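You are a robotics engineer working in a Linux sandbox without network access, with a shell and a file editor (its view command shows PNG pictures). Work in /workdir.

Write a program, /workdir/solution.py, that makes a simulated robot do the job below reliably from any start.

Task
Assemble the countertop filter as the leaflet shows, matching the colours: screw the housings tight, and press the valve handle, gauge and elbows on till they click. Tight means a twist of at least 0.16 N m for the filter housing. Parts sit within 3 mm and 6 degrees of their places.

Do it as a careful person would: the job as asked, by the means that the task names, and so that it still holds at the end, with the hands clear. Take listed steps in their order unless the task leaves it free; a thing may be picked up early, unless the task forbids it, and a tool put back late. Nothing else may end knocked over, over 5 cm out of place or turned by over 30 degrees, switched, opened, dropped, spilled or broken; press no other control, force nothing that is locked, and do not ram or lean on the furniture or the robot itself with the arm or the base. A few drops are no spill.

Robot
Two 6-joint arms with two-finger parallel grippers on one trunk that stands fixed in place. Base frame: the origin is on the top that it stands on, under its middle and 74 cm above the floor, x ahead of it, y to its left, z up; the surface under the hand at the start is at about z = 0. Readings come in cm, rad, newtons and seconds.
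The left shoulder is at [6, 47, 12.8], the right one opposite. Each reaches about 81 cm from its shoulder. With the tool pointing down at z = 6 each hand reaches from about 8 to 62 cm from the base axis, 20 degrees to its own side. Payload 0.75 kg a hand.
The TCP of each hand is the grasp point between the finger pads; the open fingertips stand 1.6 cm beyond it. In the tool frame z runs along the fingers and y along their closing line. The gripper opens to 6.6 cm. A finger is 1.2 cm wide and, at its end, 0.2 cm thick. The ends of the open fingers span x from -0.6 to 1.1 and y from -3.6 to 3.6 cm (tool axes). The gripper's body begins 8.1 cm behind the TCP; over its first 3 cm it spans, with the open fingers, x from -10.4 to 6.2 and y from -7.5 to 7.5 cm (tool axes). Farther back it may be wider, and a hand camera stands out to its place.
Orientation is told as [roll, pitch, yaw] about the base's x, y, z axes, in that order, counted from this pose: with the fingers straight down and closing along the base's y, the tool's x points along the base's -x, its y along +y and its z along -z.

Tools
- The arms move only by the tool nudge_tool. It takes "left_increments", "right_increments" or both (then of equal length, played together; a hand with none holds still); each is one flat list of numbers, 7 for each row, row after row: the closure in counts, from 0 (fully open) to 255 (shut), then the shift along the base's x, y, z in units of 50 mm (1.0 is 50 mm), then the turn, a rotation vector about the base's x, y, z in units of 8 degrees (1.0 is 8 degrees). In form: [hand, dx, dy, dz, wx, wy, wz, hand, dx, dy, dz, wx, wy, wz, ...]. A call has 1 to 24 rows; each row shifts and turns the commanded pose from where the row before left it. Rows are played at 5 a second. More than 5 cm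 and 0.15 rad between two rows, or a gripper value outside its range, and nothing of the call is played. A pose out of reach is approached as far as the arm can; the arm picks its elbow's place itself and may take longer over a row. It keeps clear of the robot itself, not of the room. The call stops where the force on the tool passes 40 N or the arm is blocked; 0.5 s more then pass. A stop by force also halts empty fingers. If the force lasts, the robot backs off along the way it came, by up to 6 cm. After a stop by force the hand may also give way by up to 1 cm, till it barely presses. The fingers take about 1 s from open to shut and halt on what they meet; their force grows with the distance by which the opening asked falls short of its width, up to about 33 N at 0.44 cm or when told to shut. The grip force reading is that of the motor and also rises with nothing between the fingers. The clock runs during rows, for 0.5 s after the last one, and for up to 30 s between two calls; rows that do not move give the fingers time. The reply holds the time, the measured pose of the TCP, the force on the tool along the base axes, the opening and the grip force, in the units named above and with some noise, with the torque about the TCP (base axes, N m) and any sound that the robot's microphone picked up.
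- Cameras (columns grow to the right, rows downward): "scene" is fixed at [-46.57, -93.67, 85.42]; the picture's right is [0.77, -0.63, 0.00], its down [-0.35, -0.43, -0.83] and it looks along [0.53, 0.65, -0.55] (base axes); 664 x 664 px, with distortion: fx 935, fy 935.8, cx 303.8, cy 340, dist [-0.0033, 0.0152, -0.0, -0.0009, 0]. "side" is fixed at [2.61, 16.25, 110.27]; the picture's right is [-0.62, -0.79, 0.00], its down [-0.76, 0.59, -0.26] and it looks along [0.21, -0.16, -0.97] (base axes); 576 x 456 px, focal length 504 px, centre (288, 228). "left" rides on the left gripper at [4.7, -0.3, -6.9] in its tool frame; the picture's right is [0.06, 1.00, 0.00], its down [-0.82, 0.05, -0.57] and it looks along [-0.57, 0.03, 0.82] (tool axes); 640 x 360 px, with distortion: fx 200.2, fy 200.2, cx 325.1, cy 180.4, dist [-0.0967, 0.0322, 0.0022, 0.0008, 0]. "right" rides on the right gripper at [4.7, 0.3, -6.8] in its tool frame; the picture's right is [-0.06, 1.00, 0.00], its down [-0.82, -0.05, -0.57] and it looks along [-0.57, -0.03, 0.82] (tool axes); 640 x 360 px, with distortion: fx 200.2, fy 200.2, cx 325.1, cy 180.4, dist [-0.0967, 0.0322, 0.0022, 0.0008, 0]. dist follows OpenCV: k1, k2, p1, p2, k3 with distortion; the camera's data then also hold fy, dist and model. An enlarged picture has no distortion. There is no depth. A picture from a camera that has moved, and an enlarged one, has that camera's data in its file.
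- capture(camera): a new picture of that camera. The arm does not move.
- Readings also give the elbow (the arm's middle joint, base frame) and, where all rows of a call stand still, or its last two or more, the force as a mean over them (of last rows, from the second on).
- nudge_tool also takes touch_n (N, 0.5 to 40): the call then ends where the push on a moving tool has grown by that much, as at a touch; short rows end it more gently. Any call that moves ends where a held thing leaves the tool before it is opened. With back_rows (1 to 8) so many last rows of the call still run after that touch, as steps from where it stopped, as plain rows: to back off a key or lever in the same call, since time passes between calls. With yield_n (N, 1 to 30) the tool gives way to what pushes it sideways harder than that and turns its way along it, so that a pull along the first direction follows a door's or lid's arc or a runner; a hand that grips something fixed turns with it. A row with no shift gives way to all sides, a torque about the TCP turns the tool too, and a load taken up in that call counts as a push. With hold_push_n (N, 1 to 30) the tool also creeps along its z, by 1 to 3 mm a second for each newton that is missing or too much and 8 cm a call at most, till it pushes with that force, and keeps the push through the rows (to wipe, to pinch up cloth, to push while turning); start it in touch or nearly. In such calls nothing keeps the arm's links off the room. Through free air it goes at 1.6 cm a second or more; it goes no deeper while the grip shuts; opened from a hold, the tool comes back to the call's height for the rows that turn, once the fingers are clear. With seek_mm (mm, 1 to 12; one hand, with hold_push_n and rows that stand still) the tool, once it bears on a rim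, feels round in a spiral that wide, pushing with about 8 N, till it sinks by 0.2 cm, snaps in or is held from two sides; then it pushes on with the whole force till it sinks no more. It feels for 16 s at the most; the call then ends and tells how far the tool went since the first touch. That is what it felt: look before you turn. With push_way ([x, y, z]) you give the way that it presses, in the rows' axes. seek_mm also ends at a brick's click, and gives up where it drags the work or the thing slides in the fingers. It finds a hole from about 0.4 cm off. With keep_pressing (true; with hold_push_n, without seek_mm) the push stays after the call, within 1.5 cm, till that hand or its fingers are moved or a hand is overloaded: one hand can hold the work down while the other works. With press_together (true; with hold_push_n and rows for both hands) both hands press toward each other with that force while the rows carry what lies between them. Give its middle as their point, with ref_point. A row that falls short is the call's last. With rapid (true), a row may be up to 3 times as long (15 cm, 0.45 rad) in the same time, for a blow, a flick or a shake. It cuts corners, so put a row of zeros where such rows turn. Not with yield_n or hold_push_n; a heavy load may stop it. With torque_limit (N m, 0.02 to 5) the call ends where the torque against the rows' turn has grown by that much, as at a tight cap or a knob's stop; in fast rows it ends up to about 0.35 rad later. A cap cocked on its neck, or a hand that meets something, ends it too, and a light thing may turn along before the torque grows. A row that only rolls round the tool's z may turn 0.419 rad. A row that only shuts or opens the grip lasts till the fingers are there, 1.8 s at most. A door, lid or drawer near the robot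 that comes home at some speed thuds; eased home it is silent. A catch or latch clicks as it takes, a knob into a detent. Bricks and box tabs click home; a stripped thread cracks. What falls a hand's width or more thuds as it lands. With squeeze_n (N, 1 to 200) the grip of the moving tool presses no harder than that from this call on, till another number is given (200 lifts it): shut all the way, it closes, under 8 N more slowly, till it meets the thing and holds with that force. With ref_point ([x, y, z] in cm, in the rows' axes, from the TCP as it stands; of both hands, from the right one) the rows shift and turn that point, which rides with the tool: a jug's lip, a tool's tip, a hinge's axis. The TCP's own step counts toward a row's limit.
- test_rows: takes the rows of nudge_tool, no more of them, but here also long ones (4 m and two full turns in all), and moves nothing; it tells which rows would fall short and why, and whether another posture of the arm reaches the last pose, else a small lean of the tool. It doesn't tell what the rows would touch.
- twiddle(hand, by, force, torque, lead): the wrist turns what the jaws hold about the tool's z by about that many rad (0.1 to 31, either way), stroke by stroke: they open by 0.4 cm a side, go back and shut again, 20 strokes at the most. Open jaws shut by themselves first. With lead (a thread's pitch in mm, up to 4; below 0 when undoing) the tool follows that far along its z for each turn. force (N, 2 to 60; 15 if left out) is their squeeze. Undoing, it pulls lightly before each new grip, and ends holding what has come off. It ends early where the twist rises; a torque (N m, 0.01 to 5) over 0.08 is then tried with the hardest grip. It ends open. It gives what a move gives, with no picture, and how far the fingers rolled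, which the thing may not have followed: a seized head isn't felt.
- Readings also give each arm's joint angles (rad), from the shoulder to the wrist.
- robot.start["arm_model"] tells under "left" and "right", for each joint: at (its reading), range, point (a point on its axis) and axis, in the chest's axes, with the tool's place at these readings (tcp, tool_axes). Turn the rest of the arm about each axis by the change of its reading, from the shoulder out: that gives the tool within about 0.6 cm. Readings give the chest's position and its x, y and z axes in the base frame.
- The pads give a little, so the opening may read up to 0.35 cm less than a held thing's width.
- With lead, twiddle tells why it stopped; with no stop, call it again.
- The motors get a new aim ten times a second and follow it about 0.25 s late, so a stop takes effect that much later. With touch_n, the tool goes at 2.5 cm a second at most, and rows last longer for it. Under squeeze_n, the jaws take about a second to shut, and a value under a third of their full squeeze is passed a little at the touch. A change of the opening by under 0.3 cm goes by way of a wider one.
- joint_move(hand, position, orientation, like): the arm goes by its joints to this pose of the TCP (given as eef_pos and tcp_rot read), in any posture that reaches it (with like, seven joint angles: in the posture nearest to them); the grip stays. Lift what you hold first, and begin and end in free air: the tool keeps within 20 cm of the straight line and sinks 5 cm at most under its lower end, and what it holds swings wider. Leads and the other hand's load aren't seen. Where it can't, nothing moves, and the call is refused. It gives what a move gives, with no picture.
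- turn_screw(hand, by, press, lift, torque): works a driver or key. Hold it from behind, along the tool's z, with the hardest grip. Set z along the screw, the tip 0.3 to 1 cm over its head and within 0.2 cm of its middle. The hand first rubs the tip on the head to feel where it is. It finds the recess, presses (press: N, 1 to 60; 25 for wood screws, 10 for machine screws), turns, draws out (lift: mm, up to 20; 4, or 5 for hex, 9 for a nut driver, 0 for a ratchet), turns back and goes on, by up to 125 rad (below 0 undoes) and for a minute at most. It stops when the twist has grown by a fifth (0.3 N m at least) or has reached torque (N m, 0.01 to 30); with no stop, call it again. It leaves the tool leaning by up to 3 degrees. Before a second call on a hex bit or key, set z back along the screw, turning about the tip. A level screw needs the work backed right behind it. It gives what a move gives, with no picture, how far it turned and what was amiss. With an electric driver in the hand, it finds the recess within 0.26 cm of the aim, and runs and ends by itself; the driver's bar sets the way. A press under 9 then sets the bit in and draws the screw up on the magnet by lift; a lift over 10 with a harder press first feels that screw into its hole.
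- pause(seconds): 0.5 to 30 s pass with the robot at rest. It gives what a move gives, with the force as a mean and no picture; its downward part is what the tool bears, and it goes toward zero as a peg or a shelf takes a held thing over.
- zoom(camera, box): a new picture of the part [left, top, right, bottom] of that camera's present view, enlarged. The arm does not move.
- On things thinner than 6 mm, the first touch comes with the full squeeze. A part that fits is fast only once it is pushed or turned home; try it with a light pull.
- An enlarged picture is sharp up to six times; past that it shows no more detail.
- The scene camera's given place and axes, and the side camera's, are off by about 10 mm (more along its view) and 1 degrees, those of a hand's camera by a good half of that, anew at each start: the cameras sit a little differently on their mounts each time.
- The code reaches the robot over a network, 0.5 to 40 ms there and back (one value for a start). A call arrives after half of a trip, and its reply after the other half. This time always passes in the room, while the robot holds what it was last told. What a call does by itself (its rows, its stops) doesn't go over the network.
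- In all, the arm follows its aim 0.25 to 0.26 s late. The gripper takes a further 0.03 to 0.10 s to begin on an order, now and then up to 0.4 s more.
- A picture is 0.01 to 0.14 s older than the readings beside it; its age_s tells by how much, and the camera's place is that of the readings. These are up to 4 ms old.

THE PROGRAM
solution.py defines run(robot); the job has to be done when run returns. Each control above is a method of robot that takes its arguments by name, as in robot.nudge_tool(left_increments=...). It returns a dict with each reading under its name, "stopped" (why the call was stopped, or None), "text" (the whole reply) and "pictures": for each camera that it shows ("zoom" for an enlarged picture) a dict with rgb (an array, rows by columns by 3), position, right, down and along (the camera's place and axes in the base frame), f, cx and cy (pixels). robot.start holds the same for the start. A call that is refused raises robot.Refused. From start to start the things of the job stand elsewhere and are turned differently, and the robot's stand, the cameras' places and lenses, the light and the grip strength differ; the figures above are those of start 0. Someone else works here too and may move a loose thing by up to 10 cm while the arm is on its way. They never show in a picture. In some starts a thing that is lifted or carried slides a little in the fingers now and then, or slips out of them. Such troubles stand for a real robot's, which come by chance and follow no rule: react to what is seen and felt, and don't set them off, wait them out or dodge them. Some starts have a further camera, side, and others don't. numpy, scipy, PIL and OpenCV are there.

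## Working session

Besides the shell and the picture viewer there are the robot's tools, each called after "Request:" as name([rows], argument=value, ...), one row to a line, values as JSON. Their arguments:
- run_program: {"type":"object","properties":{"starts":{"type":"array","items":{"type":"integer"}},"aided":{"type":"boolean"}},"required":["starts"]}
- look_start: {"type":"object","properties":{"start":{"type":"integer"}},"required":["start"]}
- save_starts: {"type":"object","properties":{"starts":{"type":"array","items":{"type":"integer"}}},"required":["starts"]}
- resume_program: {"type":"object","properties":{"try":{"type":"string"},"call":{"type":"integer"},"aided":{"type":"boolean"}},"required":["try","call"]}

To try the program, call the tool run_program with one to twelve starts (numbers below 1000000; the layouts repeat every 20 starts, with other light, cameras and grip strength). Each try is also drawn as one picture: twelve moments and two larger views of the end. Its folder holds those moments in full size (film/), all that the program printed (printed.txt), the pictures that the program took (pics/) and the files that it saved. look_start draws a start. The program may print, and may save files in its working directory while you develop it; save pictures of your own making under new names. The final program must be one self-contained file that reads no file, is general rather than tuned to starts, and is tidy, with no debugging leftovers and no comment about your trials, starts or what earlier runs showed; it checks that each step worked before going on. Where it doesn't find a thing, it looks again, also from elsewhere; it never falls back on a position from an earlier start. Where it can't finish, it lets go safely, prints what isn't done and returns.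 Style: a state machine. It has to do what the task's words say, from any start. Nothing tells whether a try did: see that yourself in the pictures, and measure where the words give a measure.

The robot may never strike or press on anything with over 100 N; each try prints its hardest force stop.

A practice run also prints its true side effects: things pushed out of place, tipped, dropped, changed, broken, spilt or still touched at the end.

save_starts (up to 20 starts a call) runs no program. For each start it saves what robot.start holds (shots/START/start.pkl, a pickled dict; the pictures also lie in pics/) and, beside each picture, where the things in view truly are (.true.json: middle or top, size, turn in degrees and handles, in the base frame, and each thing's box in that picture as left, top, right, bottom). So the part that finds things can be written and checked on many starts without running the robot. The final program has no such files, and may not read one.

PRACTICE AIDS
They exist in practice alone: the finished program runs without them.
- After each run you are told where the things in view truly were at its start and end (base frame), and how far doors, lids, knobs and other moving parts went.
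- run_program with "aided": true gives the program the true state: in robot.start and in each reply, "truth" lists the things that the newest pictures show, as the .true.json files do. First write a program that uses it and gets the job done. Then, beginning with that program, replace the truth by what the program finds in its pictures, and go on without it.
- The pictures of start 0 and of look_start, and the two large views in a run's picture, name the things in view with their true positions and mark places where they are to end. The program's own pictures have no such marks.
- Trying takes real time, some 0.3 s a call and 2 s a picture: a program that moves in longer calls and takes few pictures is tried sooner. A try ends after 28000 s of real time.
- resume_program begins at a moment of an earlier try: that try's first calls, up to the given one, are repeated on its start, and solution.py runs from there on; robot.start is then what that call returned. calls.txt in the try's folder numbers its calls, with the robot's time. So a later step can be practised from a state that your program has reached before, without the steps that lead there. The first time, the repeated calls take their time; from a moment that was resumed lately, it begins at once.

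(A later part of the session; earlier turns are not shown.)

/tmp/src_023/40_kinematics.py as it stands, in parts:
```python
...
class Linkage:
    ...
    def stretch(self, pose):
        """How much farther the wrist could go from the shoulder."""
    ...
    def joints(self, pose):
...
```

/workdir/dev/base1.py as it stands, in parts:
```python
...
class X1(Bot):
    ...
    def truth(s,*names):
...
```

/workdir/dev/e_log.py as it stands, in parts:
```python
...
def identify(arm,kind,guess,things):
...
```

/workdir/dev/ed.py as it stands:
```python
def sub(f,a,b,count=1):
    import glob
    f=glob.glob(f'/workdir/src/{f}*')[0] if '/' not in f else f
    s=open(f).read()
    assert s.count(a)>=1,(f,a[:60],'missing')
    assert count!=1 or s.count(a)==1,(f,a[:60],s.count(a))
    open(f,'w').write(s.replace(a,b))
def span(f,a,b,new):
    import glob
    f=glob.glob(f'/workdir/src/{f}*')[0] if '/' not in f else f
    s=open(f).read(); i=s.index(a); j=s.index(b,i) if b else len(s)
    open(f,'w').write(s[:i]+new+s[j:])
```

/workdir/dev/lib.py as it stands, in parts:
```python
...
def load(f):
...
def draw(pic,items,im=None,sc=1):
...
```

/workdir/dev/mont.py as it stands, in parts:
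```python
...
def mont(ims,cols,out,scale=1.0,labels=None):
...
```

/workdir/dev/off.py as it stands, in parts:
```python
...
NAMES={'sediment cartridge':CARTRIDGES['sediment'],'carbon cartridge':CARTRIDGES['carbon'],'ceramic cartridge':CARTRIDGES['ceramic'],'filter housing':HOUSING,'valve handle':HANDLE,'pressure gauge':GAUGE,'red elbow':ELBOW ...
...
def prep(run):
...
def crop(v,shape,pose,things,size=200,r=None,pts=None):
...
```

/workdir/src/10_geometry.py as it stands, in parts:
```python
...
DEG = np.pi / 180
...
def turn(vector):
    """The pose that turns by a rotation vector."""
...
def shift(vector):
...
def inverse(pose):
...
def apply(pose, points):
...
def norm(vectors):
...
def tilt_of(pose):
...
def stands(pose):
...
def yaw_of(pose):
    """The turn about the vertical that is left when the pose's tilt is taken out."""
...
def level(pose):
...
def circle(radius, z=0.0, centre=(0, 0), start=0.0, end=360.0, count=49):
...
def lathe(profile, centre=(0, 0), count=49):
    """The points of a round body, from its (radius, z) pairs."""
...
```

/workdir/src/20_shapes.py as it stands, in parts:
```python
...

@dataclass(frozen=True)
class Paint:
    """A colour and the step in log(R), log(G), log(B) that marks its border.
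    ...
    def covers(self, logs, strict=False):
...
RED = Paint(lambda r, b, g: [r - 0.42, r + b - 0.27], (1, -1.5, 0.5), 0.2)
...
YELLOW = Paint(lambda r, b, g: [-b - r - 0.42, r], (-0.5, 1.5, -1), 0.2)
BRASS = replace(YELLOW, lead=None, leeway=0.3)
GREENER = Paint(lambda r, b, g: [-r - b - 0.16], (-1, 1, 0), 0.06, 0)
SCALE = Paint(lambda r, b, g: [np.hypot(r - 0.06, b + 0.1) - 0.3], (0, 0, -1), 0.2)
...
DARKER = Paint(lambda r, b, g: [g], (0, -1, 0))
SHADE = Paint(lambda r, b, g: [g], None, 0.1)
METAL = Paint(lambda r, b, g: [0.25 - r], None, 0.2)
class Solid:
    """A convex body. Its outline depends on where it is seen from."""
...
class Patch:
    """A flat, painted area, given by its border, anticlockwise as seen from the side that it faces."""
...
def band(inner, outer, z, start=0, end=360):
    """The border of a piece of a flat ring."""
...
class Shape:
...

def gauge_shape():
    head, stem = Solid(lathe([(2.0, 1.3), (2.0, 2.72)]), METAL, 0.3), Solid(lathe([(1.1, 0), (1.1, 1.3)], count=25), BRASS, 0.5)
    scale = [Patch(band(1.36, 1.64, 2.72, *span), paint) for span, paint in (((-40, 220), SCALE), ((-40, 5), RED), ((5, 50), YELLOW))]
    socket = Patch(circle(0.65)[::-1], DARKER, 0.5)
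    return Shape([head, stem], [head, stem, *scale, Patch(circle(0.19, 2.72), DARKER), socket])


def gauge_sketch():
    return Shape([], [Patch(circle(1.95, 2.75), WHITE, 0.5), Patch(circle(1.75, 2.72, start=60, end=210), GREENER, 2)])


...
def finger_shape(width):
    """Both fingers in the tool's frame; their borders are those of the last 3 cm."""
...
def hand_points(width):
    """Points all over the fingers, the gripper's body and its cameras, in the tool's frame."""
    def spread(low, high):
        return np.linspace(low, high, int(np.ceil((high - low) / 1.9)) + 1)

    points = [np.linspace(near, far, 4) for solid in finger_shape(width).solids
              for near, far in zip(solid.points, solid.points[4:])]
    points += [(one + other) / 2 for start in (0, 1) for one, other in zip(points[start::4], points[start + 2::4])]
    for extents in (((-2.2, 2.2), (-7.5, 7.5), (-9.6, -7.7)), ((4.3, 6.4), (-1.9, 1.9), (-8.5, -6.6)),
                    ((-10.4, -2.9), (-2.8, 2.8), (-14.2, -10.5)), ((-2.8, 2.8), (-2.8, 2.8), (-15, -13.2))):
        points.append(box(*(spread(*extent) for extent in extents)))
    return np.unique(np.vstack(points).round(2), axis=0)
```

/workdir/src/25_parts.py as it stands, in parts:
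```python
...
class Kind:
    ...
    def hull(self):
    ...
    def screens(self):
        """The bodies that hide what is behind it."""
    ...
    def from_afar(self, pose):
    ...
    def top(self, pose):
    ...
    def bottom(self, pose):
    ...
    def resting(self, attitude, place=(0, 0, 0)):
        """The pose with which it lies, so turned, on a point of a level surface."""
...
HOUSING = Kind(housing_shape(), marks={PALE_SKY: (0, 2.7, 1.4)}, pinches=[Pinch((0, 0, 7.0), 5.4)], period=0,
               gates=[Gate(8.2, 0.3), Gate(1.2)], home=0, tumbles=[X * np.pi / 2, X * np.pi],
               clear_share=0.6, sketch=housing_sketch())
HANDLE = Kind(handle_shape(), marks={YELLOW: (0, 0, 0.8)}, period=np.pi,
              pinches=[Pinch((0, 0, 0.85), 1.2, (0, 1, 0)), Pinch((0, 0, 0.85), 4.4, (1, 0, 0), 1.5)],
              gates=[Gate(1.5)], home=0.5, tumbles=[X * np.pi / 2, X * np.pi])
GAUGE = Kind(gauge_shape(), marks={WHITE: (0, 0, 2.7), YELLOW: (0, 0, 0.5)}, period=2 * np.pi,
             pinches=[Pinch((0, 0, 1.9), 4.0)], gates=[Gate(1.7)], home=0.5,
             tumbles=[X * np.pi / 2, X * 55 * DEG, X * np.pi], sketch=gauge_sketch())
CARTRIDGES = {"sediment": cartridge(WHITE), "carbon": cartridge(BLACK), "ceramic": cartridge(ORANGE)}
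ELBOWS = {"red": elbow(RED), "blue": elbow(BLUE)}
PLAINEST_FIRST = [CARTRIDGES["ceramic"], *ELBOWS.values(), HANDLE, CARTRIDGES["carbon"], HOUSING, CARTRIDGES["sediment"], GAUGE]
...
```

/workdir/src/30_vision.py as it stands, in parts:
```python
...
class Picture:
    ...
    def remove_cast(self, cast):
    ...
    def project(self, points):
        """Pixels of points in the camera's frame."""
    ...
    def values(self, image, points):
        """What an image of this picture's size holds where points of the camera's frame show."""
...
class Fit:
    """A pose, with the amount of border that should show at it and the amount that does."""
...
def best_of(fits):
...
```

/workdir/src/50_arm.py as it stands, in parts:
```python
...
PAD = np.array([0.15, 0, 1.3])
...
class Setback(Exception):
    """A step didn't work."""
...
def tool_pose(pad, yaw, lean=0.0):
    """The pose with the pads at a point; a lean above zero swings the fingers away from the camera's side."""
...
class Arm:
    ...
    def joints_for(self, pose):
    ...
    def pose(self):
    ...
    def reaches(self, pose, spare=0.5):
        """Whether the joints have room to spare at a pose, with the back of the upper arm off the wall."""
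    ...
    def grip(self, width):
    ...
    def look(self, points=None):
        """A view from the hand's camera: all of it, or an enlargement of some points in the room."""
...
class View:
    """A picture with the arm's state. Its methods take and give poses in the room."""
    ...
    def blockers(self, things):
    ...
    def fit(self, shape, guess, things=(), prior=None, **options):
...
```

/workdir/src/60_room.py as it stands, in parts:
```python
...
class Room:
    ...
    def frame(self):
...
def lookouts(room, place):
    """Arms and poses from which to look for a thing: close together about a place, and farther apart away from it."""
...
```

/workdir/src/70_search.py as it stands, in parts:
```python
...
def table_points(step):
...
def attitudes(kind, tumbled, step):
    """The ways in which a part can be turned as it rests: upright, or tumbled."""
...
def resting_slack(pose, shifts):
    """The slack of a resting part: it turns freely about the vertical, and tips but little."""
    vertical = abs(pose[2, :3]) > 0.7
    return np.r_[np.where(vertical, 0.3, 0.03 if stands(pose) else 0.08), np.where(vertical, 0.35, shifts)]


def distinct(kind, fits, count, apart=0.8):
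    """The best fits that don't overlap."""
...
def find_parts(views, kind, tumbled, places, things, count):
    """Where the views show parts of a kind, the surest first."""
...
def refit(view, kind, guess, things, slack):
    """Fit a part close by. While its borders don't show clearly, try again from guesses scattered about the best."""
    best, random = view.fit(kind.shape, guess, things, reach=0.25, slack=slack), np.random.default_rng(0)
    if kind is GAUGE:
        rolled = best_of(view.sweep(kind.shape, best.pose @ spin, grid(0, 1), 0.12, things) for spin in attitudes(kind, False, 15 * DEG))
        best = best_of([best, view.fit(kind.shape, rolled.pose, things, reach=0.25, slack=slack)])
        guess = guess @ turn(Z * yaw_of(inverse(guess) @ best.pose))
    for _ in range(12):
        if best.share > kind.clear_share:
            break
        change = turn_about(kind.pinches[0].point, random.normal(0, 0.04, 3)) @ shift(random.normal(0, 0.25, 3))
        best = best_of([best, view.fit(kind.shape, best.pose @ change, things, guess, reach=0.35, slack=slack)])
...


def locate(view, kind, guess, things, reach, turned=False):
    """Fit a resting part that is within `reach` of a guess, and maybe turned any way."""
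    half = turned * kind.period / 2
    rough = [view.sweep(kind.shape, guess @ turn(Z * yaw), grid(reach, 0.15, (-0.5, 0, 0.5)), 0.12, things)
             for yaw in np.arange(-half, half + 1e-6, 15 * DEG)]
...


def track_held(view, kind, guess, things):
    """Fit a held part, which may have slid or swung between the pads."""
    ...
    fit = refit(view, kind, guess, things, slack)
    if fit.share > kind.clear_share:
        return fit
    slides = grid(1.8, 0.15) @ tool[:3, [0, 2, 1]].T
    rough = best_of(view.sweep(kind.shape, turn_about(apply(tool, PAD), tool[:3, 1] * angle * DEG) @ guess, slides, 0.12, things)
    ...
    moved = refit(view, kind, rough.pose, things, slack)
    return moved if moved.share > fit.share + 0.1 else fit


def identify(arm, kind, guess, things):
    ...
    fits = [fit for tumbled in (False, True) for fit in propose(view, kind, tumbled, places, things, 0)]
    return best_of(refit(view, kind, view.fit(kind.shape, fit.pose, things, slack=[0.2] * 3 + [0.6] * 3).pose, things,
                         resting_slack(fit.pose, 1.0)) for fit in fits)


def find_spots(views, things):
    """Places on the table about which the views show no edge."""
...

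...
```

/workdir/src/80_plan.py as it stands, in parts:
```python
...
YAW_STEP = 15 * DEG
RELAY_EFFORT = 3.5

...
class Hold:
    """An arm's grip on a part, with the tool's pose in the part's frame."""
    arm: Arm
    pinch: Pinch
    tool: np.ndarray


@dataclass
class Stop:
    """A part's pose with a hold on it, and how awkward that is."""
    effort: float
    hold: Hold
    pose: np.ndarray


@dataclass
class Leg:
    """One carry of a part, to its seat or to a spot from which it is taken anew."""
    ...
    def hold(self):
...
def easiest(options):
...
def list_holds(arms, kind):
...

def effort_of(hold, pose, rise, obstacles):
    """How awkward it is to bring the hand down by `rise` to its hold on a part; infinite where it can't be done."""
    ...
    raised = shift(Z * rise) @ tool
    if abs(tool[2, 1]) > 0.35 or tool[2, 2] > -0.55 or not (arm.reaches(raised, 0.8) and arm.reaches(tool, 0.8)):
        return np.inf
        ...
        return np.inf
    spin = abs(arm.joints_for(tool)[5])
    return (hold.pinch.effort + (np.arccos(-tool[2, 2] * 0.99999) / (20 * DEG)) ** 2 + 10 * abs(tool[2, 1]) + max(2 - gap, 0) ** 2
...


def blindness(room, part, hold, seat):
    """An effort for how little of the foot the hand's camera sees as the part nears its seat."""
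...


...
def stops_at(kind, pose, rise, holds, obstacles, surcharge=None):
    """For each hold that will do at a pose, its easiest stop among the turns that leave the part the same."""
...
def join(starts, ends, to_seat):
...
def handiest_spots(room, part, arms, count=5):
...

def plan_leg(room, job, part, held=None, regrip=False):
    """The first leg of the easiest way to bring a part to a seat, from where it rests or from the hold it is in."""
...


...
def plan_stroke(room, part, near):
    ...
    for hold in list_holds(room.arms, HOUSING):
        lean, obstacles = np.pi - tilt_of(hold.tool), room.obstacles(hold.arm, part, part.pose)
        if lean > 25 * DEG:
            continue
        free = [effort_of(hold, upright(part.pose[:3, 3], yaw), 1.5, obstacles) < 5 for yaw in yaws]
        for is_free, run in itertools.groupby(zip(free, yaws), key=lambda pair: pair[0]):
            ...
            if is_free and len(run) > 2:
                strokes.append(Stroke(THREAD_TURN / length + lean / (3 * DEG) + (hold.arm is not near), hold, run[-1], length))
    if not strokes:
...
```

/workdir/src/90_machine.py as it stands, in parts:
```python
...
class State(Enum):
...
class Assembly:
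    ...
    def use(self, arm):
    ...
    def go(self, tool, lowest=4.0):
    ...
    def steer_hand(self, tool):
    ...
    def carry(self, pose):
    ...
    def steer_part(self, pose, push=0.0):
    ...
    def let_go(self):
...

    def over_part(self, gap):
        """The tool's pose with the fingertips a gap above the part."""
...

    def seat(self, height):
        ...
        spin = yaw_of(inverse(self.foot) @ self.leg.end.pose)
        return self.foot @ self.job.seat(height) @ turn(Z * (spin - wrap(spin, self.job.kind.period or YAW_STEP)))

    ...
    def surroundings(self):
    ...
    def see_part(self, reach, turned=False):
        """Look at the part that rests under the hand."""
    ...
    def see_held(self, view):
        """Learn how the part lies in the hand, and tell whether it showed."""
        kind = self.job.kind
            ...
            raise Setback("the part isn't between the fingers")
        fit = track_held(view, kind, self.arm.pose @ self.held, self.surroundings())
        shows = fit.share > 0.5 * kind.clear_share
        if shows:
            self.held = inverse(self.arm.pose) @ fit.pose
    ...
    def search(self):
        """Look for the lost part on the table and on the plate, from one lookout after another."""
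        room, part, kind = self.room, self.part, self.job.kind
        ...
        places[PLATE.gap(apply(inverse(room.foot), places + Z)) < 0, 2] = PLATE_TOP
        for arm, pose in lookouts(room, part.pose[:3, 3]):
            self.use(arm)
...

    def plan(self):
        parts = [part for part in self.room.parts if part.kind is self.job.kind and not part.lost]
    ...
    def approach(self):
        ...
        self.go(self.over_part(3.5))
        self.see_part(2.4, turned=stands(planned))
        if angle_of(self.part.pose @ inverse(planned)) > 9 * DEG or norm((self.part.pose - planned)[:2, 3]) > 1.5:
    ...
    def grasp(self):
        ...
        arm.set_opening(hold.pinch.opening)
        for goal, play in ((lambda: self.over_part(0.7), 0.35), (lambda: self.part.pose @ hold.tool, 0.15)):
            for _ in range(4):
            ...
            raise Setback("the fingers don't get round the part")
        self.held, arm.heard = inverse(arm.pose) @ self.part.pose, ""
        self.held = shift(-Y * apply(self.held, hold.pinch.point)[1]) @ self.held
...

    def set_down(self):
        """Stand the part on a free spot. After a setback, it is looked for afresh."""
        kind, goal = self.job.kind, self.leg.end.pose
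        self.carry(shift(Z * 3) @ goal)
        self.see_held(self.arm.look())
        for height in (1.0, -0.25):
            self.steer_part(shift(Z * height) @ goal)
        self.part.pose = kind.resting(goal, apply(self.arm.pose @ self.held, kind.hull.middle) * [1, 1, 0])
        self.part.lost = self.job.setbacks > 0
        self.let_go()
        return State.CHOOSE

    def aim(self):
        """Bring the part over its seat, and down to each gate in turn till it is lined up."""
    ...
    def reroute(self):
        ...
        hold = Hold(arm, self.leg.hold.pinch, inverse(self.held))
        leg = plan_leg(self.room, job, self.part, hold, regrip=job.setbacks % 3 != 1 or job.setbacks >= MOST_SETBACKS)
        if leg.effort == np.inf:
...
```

View /workdir/v/a.png

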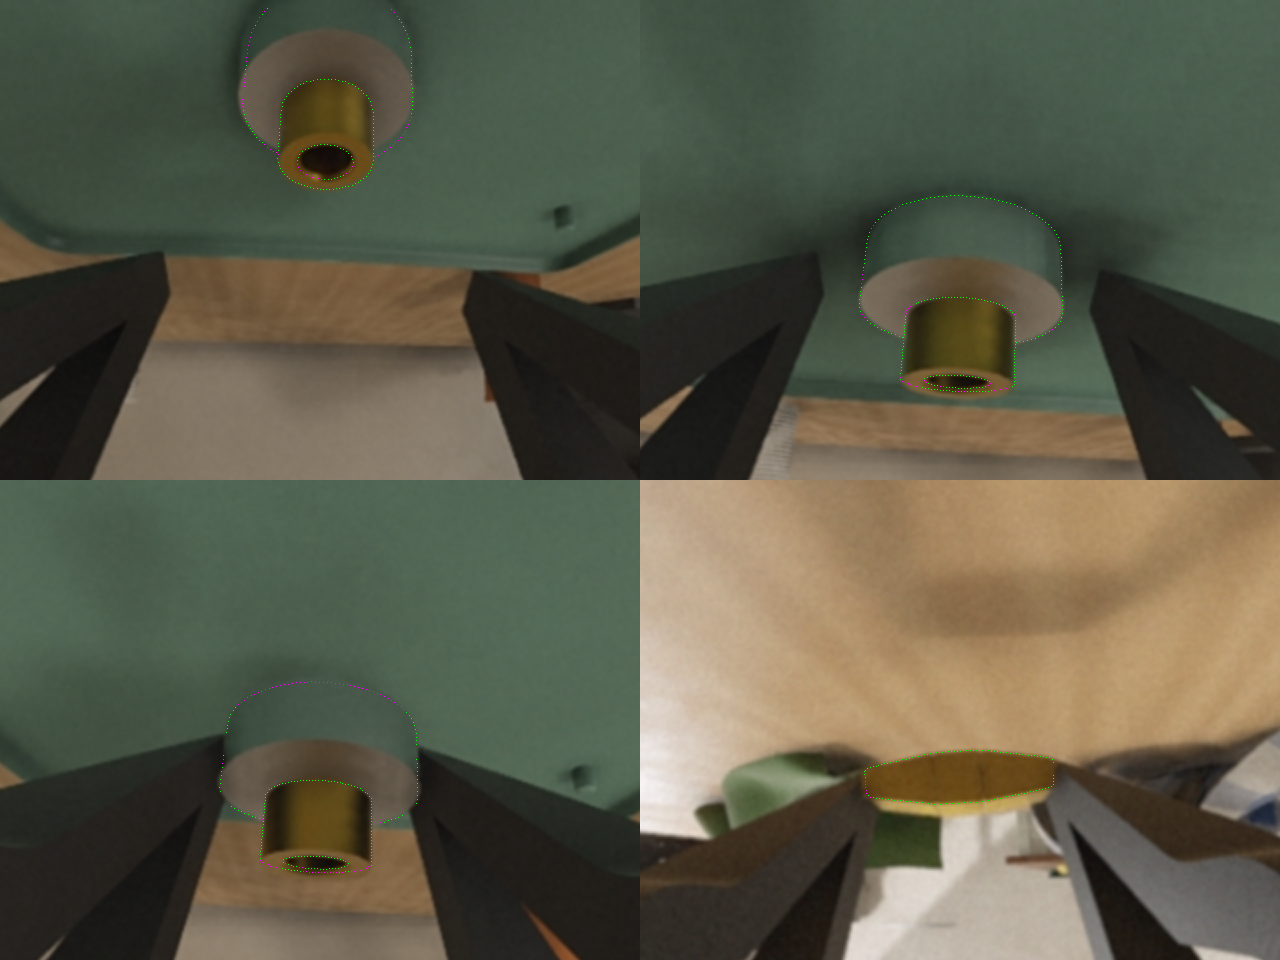

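```bash
cd /workdir/dev && cat > t31.py <<'E'
from ov import *
import re
KJ={'valve':HANDLE,'gauge':GAUGE,'red':ELBOWS['red'],'blue':ELBOWS['blue'],'housing':HOUSING,**CARTRIDGES}
def cases(run):
    n,room,views,things=prep(run); Z_=sorted(glob.glob(f'/workdir/runs/{run}/pics/*_zoom.png'),key=lambda f:int(os.path.basename(f).split('_')[0])); L=[]
    for l in open(f'/workdir/runs/{run}/log.txt'):
        if l.startswith('SEARCH'): name=l.split()[1]
        if l.startswith('   identify'): L.append((name,np.array(re.findall(r'-?\d+\.\d*',l)[:3],float)))
    for f,(name,m) in zip(Z_,L):
        k=int(os.path.basename(f).split('_')[0]); side=None
        while not side: k-=1; side=[s for s in('left','right') if os.path.exists(f'/workdir/runs/{run}/pics/{k:03d}_{s}.png')]
        arm=room.arms[side[0]=='right']
        yield f,name,m,arm,things
if __name__=='__main__':
  ims=[]; seen=[]; lab=[]
  for run in sys.argv[3:]:
    for f,name,m,arm,things in cases(run):
        if name not in sys.argv[1] or sum(norm(m-o)<2.5 for r,o in seen if r==run)>=int(sys.argv[2]): continue
        p=load(f); p.remove_cast(arm.cast); kind=KJ[name]
        if kind is GAUGE and YELLOW.covers(p.logs,strict=True)[60:-60,160:-160].sum()<30: continue
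        seen.append((run,m))
        v=View(arm,p,arm.linkage.joints(p.pose@arm.given_mount),6.6); arm.look=lambda *a:v
        t=time.time(); fit=identify(arm,kind,kind.resting(np.eye(4),[*m[:2],3.0 if m[2]>3.7 and kind.hull.radius<4 else 0.2]),things)
        ims.append(crop(v,kind.shape,fit.pose,things,200) if fit.share else np.zeros((200,200,3),np.uint8)); lab.append(f'{run[-2:]} {os.path.basename(f)[:3]} t{tilt_of(fit.pose)/DEG:.0f} {fit.share:.2f} {fit.shown:.0f}')
  print(*lab,sep='; '); mont(ims,6,'/workdir/v/a.png',labels=lab)
E
python3 - <<'E'
from ed import *
sub('20','BRASS = replace(YELLOW, lead=None, leeway=0.3)','BRASS = replace(YELLOW, step=0.12, leeway=0.15)')
span('20','def gauge_shape','def gauge_sketch','''def gauge_shape():
    head, stem = Solid(lathe([(2.0, 1.4), (2.0, 2.72)]), METAL, 0.3), Solid(lathe([(1.1, 0), (1.1, 1.4)], count=25), BRASS)
    scale = [Patch(band(1.36, 1.64, 2.72, *span), paint) for span, paint in (((-40, 220), SCALE), ((-40, 5), RED), ((5, 50), YELLOW))]
    back, socket = Patch(circle(2.0, 1.4)[::-1], SHADE, 0.3), Patch(circle(0.65)[::-1], DARKER)
    return Shape([head, stem], [head, stem, *scale, Patch(circle(0.19, 2.72), DARKER), back, socket])


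''')
sub('70','0.03 if stands(pose) else 0.08','0.03 if stands(pose) else 0.006')
sub('70','''        best = best_of([best, view.fit(kind.shape, rolled.pose, things, reach=0.25, slack=slack)])
        guess = guess @ turn(Z * yaw_of(inverse(guess) @ best.pose))
''','''        rolled = view.fit(kind.shape, rolled.pose, things, reach=0.25, slack=[0.006, 0.006, 0.1, 0.1, 0.1, 0.1])
        if rolled.share > best.share + 0.08:
            best, guess = rolled, rolled.pose
''')
sub('70','''    return best_of(refit(view, kind, view.fit(kind.shape, fit.pose, things, slack=[0.2] * 3 + [0.6] * 3).pose, things,
                         resting_slack(fit.pose, 1.0)) for fit in fits)''','''    fits = [view.fit(kind.from_afar(fit.pose), fit.pose, things, slack=resting_slack(fit.pose, 0.6)) for fit in fits]
    return best_of(refit(view, kind, fit.pose, things, resting_slack(fit.pose, 1.0)) for fit in fits)''')
E
time python3 t31.py gauge 2 024_start3 024_start4 024_start6
```

```text
t3 136 t90 0.63 65; t3 145 t90 0.60 69; t3 147 t55 0.09 21; t3 218 t56 0.09 22; t3 221 t55 0.05 12; t3 223 t55 0.08 20; t3 224 t56 0.06 14; t3 234 t55 0.09 23; t3 235 t55 0.13 33; t3 241 t0 0.07 8; t3 248 t56 0.12 33; t3 249 t55 0.41 34; t3 271 t55 0.06 13; t3 308 t56 0.09 22; t4 210 t90 0.25 28; t4 213 t90 0.24 31; t4 229 t55 0.09 22; t4 240 t1 0.19 34; t4 241 t55 0.06 16; t4 242 t0 0.08 6; t4 252 t59 0.00 0; t4 255 t55 0.09 23; t4 257 t90 0.15 12; t4 258 t55 0.04 6; t4 263 t55 0.27 8; t4 264 t55 0.07 22; t4 316 t55 0.18 39; t4 317 t90 0.31 26; t4 322 t56 0.10 23; t4 339 t56 0.13 36; t4 340 t56 0.11 30; t4 415 t55 0.08 13; t4 435 t55 0.05 7; t4 449 t90 0.36 39; t4 452 t55 0.04 4; t4 455 t55 0.08 8; t4 456 t55 0.07 16; t4 464 t54 0.00 0; t4 473 t90 0.42 37; t4 548 t55 0.07 14; t4 554 t55 0.05 6; t4 562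 t56 0.11 14; t4 619 t90 0.22 24; t4 637 t55 0.05 13; t4 642 t55 0.06 14; t4 649 t55 0.17 23; t4 710 t55 0.05 6; t4 728 t3 0.00 0; t6 220 t56 0.18 25; t6 221 t56 0.13 37; t6 225 t55 0.12 31; t6 226 t55 0.14 38; t6 228 t90 0.44 27; t6 232 t1 0.85 256; t6 233 t1 0.85 256; t6 251 t90 0.34 37; t6 268 t55 0.07 18; t6 269 t55 0.15 39; t6 274 t55 0.07 14; t6 275 t55 0.09 7
real	5m26.787s
user	5m26.313s
sys	0m0.657s
```

View /workdir/v/a.png

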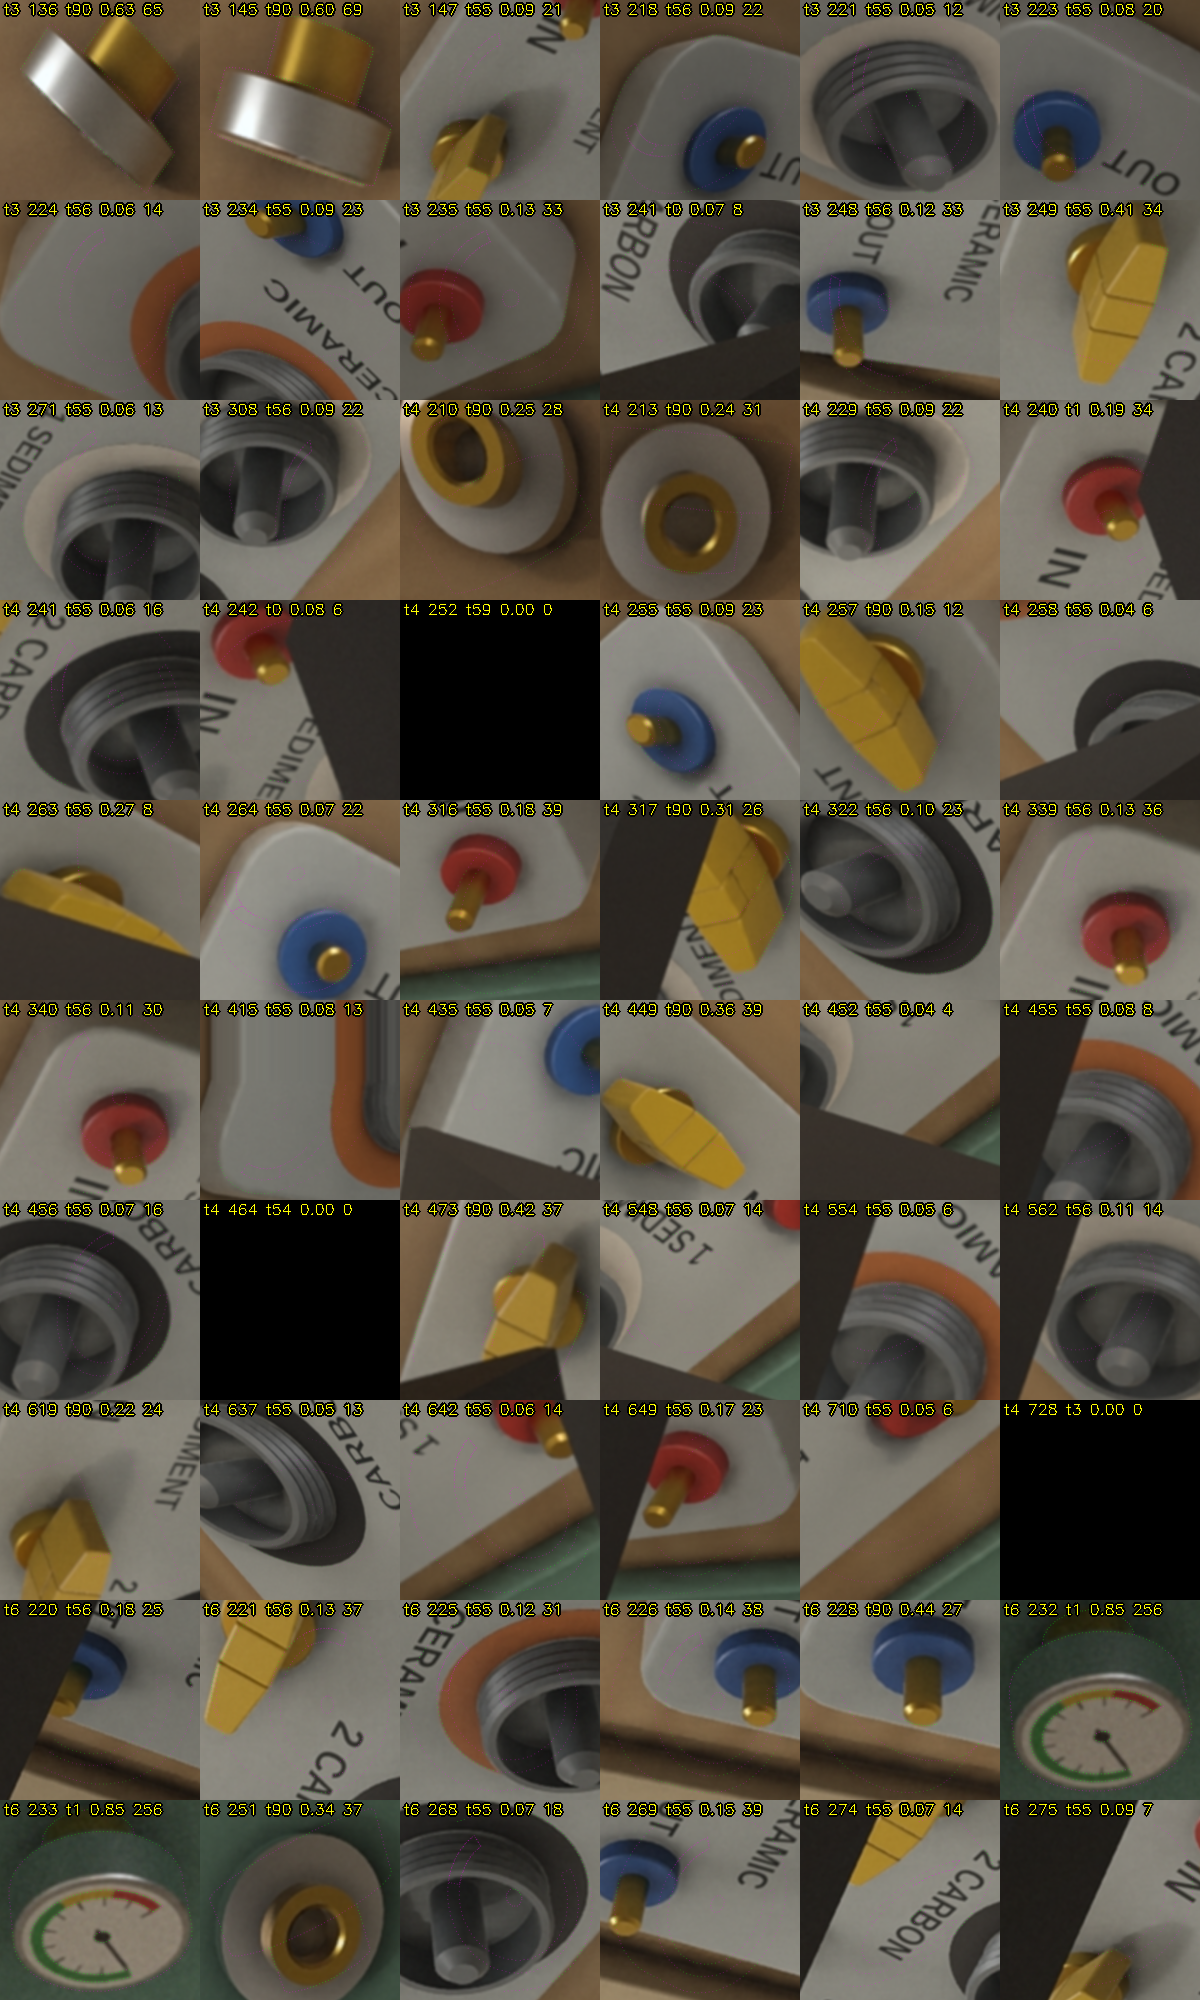

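```bash
cd /workdir/dev && cat > t32.py <<'E'
from t31 import *
ims=[];lab=[]
for a in sys.argv[1:]:
    if 'start' in a: run=a; C={int(os.path.basename(c[0]).split('_')[0]):c for c in cases(run)}; continue
    f,name,m,arm,things=C[min(C,key=lambda k:abs(k-int(a)))]
    p=load(f); p.remove_cast(arm.cast); kind=KJ[name]
    v=View(arm,p,arm.linkage.joints(p.pose@arm.given_mount),6.6); arm.look=lambda *a:v
    fit=identify(arm,kind,kind.resting(np.eye(4),[*m[:2],0.2]),things)
    c=inverse(v.camera); uv=p.project(apply(c@fit.pose,kind.shape.points)); mm=(uv.min(0)+uv.max(0))/2; h=np.ptp(uv,axis=0).max()+20; sc=300/h
    ims.append(cv2.getRectSubPix(draw(p,[(kind.shape,c@fit.pose,v.blockers(things))],sc=sc),(300,300),tuple(map(float,sc*mm)))); lab.append(f'{a} t{tilt_of(fit.pose)/DEG:.0f} {fit.share:.2f} {fit.shown:.0f} z{kind.bottom(fit.pose):.1f}')
print(*lab,sep='; '); mont(ims,4,'/workdir/v/a.png',labels=lab)
E
python3 - <<'E'
from ed import *
sub('25','YELLOW: (0, 0, 0.5)}','YELLOW: (0.85, 0, 0.2)}')
E
python3 t32.py 024_start3 136 145 185 024_start4 210 213 024_start6 251 232
```

```text
136 t90 0.63 65 z0.1; 145 t90 0.60 69 z-0.2; 185 t55 0.06 18 z0.1; 210 t180 0.62 165 z0.1; 213 t179 0.63 183 z0.1; 251 t180 0.65 164 z0.3; 232 t1 0.85 256 z0.4
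```

View /workdir/v/a.png

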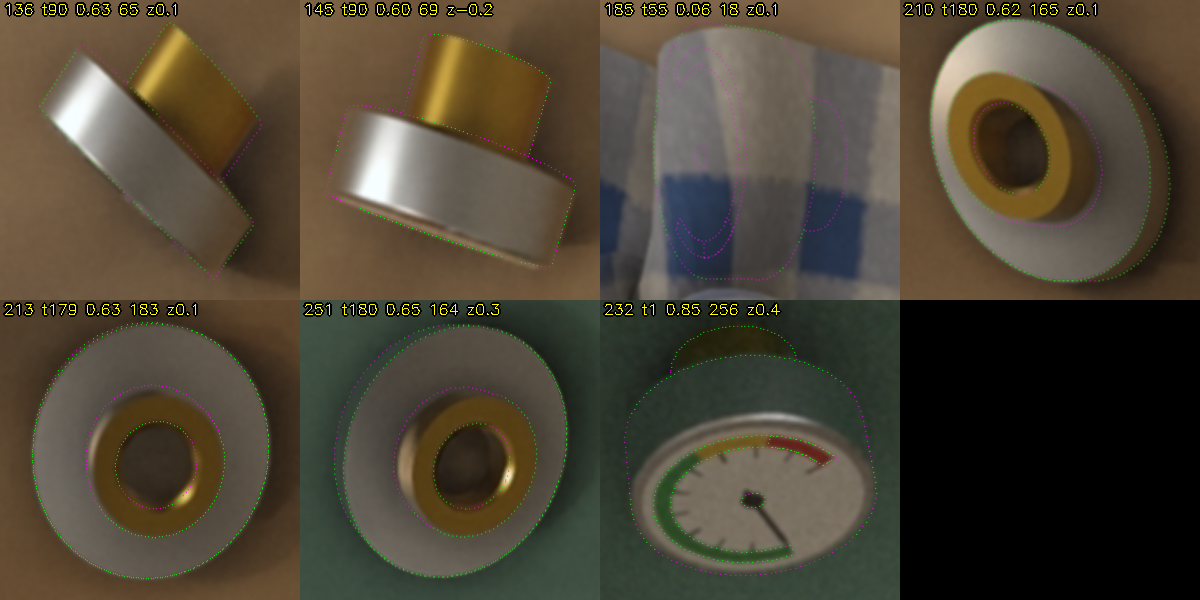

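```bash
cd /workdir/dev && python3 - <<'E'
from ed import *
sub('20','''    back, socket = Patch(circle(2.0, 1.4)[::-1], SHADE, 0.3), Patch(circle(0.65)[::-1], DARKER)
    return Shape([head, stem], [head, stem, *scale, Patch(circle(0.19, 2.72), DARKER), back, socket])''','''    underside = [Patch(circle(radius, z)[::-1], paint, 0.6) for radius, z, paint in ((2.0, 1.4, SHADE), (1.08, 0, BRASS), (0.66, 0, DARKER))]
    return Shape([head, stem], [head, stem, *scale, Patch(circle(0.19, 2.72), DARKER), *underside])''')
sub('25','sketch=gauge_sketch())','clear_share=0.65, sketch=gauge_sketch())')
sub('20','''"""Points all over the fingers, the gripper's body and its cameras, in the tool's frame."""''','''"""Points all over the fingers, the gripper's body, its cameras and the wrist, in the tool's frame."""''')
sub('20','((-2.8, 2.8), (-2.8, 2.8), (-15, -13.2))','((-2.8, 2.8), (-3.7, 3.7), (-22, -14.5))')
span('70','''    if fit.share > kind.clear_share:
        return fit''','''    slides =''','''    if fit.share > 0.7 * kind.clear_share:
        return fit
''')
sub('70','return moved if moved.share > fit.share + 0.1 else fit','return moved if moved.share > kind.clear_share else fit')
sub('70','''    half = turned * kind.period / 2
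''','''    guess, half = (level(guess), turned * kind.period / 2) if stands(guess) else (guess, 0)
''')
sub('90','self.see_part(2.4, turned=stands(planned))','self.see_part(2.4, turned=True)')
span('80','LEANS =','YAW_STEP','''LEANS = np.r_[0, np.outer([5, 10, 17, 24, 31, 38, 45, 52, 65, 78, 90, 102, 115, 128, 135, 142], [1, -1]).ravel()] * DEG
''')
sub('80','''    """An arm's grip on a part, with the tool's pose in the part's frame."""
    arm: Arm
    pinch: Pinch
    tool: np.ndarray
''','''    """An arm's grip on a part, with the tool's pose in the part's frame."""
    arm: Arm
    pinch: Pinch
    tool: np.ndarray

    @property
    def lean(self):
        return np.pi - tilt_of(self.tool)

    @property
    def aslant(self):
        """Whether it serves only to bring the part to another spot on the table."""
        return self.lean > 36 * DEG
''')
span('80','    spin = abs(arm.joints_for','def blindness','''    spin, lean, low_camera = abs(arm.joints_for(tool)[5]), np.pi - tilt_of(tool), max(-tool[2, 0] - 0.55, 0)
    return (hold.pinch.effort + (lean / (20 * DEG)) ** 2 + 10 * abs(tool[2, 1]) + 15 * low_camera + max(2 - gap, 0) ** 2
            + 0.15 * max(4 - arm.linkage.stretch(raised), 0) ** 2 + 0.05 * spin + 3 * max(spin - 2.6, 0))


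''')
span('80','def plan_leg(','@dataclass\nclass Stroke','''def plan_seating(room, job, part, picks, holds):
    """The first leg of the easiest way to the seat, straight or by way of one spot."""
    kind, seat = job.kind, room.foot @ job.seat(job.kind.home)
    on_table = {arm: room.obstacles(arm, part) for arm in room.arms}
    seats = stops_at(kind, seat, kind.gates[0].height - kind.home + 1.5, [hold for hold in holds if not hold.aslant],
                     {arm: room.obstacles(arm, part, seat) for arm in room.arms}, partial(blindness, room, part))
    best = join(picks, seats, True)
    for giver, taker in itertools.product(room.arms, repeat=2):
        first, second = ([hold for hold in stops if hold.arm is arm][:12] for stops, arm in ((picks, giver), (seats, taker)))
        for spot in handiest_spots(room, part, (giver, taker)) if first and second else ():
            for attitude in attitudes(kind, False, 2 * YAW_STEP):
                if best.effort > picks[first[0]].effort + seats[second[0]].effort + RELAY_EFFORT + 0.5:
                    pose = kind.resting(attitude, spot)
                    leg = join(picks, stops_at(kind, pose, 3.0, first, on_table), False)
                    rest = join(stops_at(kind, pose, 3.0, second, on_table), seats, True)
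                    best = easiest([best, replace(leg, effort=leg.effort + rest.effort + RELAY_EFFORT)])
    return best


def plan_righting(room, part, picks, holds):
    """A leg that stands the part up on a spot, or else lays it on its side where it can be stood up."""
    kind, best = part.kind, Leg(np.inf)
    on_table = {arm: room.obstacles(arm, part) for arm in room.arms}
    for arm in room.arms:
        first = [hold for hold in picks if hold.arm is arm]
        halfway = [hold for hold in holds if hold.arm is arm and abs(hold.lean - 45 * DEG) < DEG]
        sides = [turn(tumble) @ roll for tumble in kind.tumbles if norm(tumble) == np.pi / 2
                 for roll in (attitudes(kind, False, YAW_STEP) if kind is GAUGE else [np.eye(4)])]
        for spot, side in itertools.product(handiest_spots(room, part, [arm]), [np.eye(4), *sides]):
            fitting = [hold for hold in first if not kind.period or hangs_well(side @ hold.tool)]
            for yaw in np.arange(0, 2 * np.pi, 2 * YAW_STEP) if fitting else ():
                pose = kind.resting(turn(Z * yaw) @ side, spot)
                leg = join(picks, stops_at(kind, pose, 3.0, fitting, on_table), False)
                leg.effort += LYING_EFFORT * (not stands(side))
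                if leg.effort < best.effort and not stands(side):
                    leg.effort += easiest(stops_at(kind, pose, 3.0, halfway, on_table).values()).effort
                best = easiest([best, leg])
    return best


def plan_leg(room, job, part):
    """The next leg for a resting part."""
    holds = list_holds(room.arms, job.kind)
    obstacles = {arm: room.obstacles(arm, part, part.pose) for arm in room.arms}
    picks = stops_at(job.kind, part.pose, 3.0, holds, obstacles, partial(snagging, part))
    return plan_seating(room, job, part, picks, holds) if stands(part.pose) else plan_righting(room, part, picks, holds)


def replan_leg(room, job, part, hold, regrip):
    """A leg for a part that is in a hold already. At the worst it is laid on a spot just as it hangs."""
    picks, holds = {hold: Stop(0.0, hold, part.pose)}, list_holds(room.arms, job.kind)
    leg = plan_seating(room, job, part, picks, holds if regrip else [*holds, hold])
    if leg.effort == np.inf:
        leg = plan_righting(room, part, picks, holds)
    if leg.effort == np.inf:
        obstacles = {hold.arm: room.obstacles(hold.arm, part)}
        poses = [job.kind.resting(tool_pose((0, 0, 0), yaw) @ inverse(hold.tool), spot)
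                 for spot in handiest_spots(room, part, [hold.arm]) for yaw in np.arange(0, 2 * np.pi, 3 * YAW_STEP)]
        leg = easiest(join(picks, stops_at(job.kind, pose, 3.0, picks, obstacles), False) for pose in poses)
    return leg


''')
sub('80','RELAY_EFFORT = 3.5','RELAY_EFFORT, LYING_EFFORT = 3.5, 14.0')
sub('80','''def effort_of(''','''def hangs_well(tool):
    """Whether a tool points down more than sideways, and closes about level."""
    return abs(tool[2, 1]) < 0.2 and tool[2, 2] < -0.55


def effort_of(''')
sub('80','''    if abs(tool[2, 1]) > 0.35 or tool[2, 2] > -0.55 or not (arm.reaches(raised, 0.8) and arm.reaches(tool, 0.8)):''','''    if not (hangs_well(tool) and arm.reaches(raised, 0.8) and arm.reaches(tool, 0.8)):''')
sub('80','''        lean, obstacles = np.pi - tilt_of(hold.tool), room.obstacles(hold.arm, part, part.pose)
        if lean > 25 * DEG:
            continue
''','''        if hold.lean > 25 * DEG:
            continue
        obstacles = room.obstacles(hold.arm, part, part.pose)
''')
sub('80','+ lean / (3 * DEG)','+ hold.lean / (3 * DEG)')
sub('90','leg = plan_leg(self.room, job, self.part, hold, regrip=','leg = replan_leg(self.room, job, self.part, hold, regrip=')
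sub('90','''        fit = track_held(view, kind, self.arm.pose @ self.held, self.surroundings())
        shows = fit.share > 0.5 * kind.clear_share
''','''        fit = track_held(view, kind, self.arm.pose @ self.held, self.surroundings())
        shows = fit.share > 0.5 * kind.clear_share and not self.leg.hold.aslant
''')
sub('90','''"""Learn how the part lies in the hand, and tell whether it showed."""''','''"""Learn how the part lies in the hand, and tell whether that showed. Held aslant, its outline is misleading."""''')
sub('90','''    def over_part(self, gap):''','''    def on_part(self):
        """The tool's pose for the grip. The fingertips keep off the surface, and farther after each snag."""
        kind, pose, tool = self.job.kind, self.part.pose, self.part.pose @ self.leg.hold.tool
        floor = min(kind.bottom(pose) + 0.35 + 0.5 * len(self.part.snags), kind.top(pose) - 0.4)
        return shift(Z * max(floor - apply(tool, finger_shape(0).points)[:, 2].min(), 0)) @ tool

    def over_part(self, gap):''')
span('90','''        for goal, play in ((lambda''','''        self.held, arm.heard =''','''        for goal, play in ((partial(self.over_part, 0.7), 0.35), (self.on_part, 0.15)):
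            before = self.part.pose
            for _ in range(4):
                self.steer_hand(goal())
                self.see_part(0.6)
                miss = norm((apply(goal(), PAD) - apply(arm.pose, PAD)) * [1, 1, 0.6])
                if miss < play or norm(apply(self.part.pose - before, hold.pinch.point)[:2]) > 0.9:
                    break
        if miss > 0.3:
            self.part.snags.append(arm.pose[:3, 1])
            raise Setback("the fingers don't get round the part")
''')
span('90','    def set_down(','    def aim(','''    def set_down(self):
        """Put the part on a free spot. Where there is doubt whether it stands as meant, it is looked for afresh."""
        kind, goal = self.job.kind, self.leg.end.pose
        self.carry(shift(Z * 3) @ goal)
        self.see_held(self.arm.look())
        self.steer_part(shift(Z) @ goal)
        self.steer_part(shift(-0.25 * Z) @ goal, push=2)
        self.part.pose = kind.resting(goal, apply(self.arm.pose @ self.held, kind.hull.middle) * [1, 1, 0])
        self.part.lost = stands(goal) and (self.job.setbacks > 0 or self.leg.hold.aslant)
        self.let_go()
        return State.CHOOSE

''')
span('90','''        for arm, pose in lookouts(''','''    def plan(''','''        best, enough = Fit(part.pose), 0.85 * kind.clear_share
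        for arm, pose in lookouts(room, part.pose[:3, 3]):
            self.use(arm)
            with suppress(Blocked):
                self.go(pose, lowest=15)
                best = max(best, spot_part(arm, kind, places, room.screens() + room.frame()), key=lambda fit: fit.share)
            if best.share > enough:
                part.pose, part.lost = best.pose, False
                return State.PLAN
            enough = max(enough - 0.02, 0.7 * kind.clear_share)
        raise Setback("the part doesn't show anywhere")

''')
sub('90','''"""Look for the lost part on the table and on the plate, from one lookout after another."""''','''"""Look for the lost part on the table and on the plate, from one lookout after another, till it is plain enough."""''')
sub('70','''def find_spots(''','''def spot_part(arm, kind, places, things):
    """Look about for a part, and closely at the likeliest places."""
    view, best = arm.look(), Fit(np.eye(4))
    rough = [fit for tumbled in (False, True) for fit in find_parts([view], kind, tumbled, places, things, 2)]
    for fit in distinct(kind, rough, 3, 0.9):
        if fit.share > 0.25 and best.share < kind.clear_share:
            best = best_of([best, identify(arm, kind, fit.pose, things)])
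    return best if best.shown > 40 else Fit(best.pose)


def find_spots(''')
E
cat t12.py; cat > t33.py <<'E'
from off import *
for run in sys.argv[1:]:
    n,room,views,things=prep(run); T=truth(n%20); T=list(T.values()) if isinstance(T,dict) else T; out=[]
    for kind in PLAINEST_FIRST:
        parts=[p for p in room.parts if p.kind is kind]; name=[k for k,v in NAMES.items() if v is kind][0]
        fits=find_parts(views,kind,False,table_points(0.3)+Z*0.2,room.screens()+room.frame(),len(parts)+1)
        for i,f in enumerate(fits):
            d=min([norm(apply(f.pose,kind.hull.middle)[:2]-t['centre'][:2]) for t in T if t['name']==name] or [-1])
            out.append(f"{name[:3] if i==0 else ''}{'' if d<1.5 else '!'}{f.share*100:.0f}")
        for p,f in zip(parts,[f for f in fits if f.share>0.35]): p.pose,p.lost=f.pose,False
    print(run,*out,room.arms[0].linkage.tool.round(1))
E
(python3 t33.py 023_start1 023_start2 023_start7 023_start8 & python3 t33.py 024_start3 024_start4 024_start6 024_start9; wait)
```

```text
from off import *
for run in sys.argv[1:]:
    n,room,views,things=prep(run); t0=time.time()
    for kind in PLAINEST_FIRST:
        parts=[p for p in room.parts if p.kind is kind]
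        for p,f in zip(parts,find_parts(views,kind,False,table_points(0.3)+Z*0.2,room.screens()+room.frame(),len(parts))): p.pose=f.pose; print(round(f.share,2),f.pose[:2,3].round(),end=' ')
    t1=time.time(); room.spots=find_spots(views,room.screens()+room.frame()); print('\n',t1-t0,time.time()-t1,len(room.spots))
    im=np.zeros((66*8,124*8,3),np.uint8); P=np.stack(np.meshgrid(66-np.arange(66*8)/8,60-np.arange(124*8)/8,[0.],indexing='ij'),-1).reshape(-1,3); best=np.full(len(P),1e9); I=im.reshape(-1,3)
    for v in views:
        d=norm(P[:,:2]-v.camera[:2,3]); k=v.shows(P)&(d<best); I[k]=v.values(v.picture.rgb,P[k])[:,::-1].clip(0,255); best[k]=d[k]
    for s in room.spots: cv2.circle(im,(int((60-s[1])*8),int((66-s[0])*8)),2,(255,0,0),-1)
    cv2.imwrite(f'/workdir/v/m{n}.png',im)
    for job in room.jobs:
        t0=time.time(); leg,part=min(((plan_leg(room,job,p),p) for p in room.parts if p.kind is job.kind),key=lambda x:x[0].effort); h=leg.start and leg.start.hold
        print(job.name,f'{time.time()-t0:.1f}s',h and f"{h.arm.side} w {h.pinch.width} lean {np.degrees(np.arcsin(-h.tool[2,0])):.0f} eff {leg.effort:.1f}={leg.start.effort:.1f}+{leg.end.effort:.1f} {leg.to_seat} {leg.end.pose[:2,3].round()}")
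        job.done=True; room.parts.remove(part)
024_start3 cer90 red94 blu97 !26 val88 car90 !41 fil84 88 69 !14 sed88 !46 pre67 !45 20.0
024_start4 cer92 red91 !48 blu74 val71 car94 !38 fil79 75 60 sed86 !44 pre62 !37 20.0
024_start6 cer91 red89 blu94 !33 val85 car88 !30 fil81 77 62 !14 sed84 !54 pre!31 !0 20.0
024_start9 cer92 !16 red94 blu53 !36 val91 car94 !39 fil88 82 !14 sed87 !50 pre71 !46 20.0
023_start1 cer91 red76 !26 blu96 val83 car95 !40 fil82 88 81 sed65 !49 pre!32 38 20.0
023_start2 cer92 !13 red86 blu92 !36 val98 car92 !40 fil87 92 77 sed90 !49 pre71 !47 20.0
023_start7 cer84 red95 blu86 val93 car89 !27 fil82 73 82 !20 sed91 !47 pre65 !25 20.0
023_start8 cer90 !15 red95 !5 blu95 val86 car94 !41 fil86 74 85 !15 sed88 !47 pre66 !43 20.0
```

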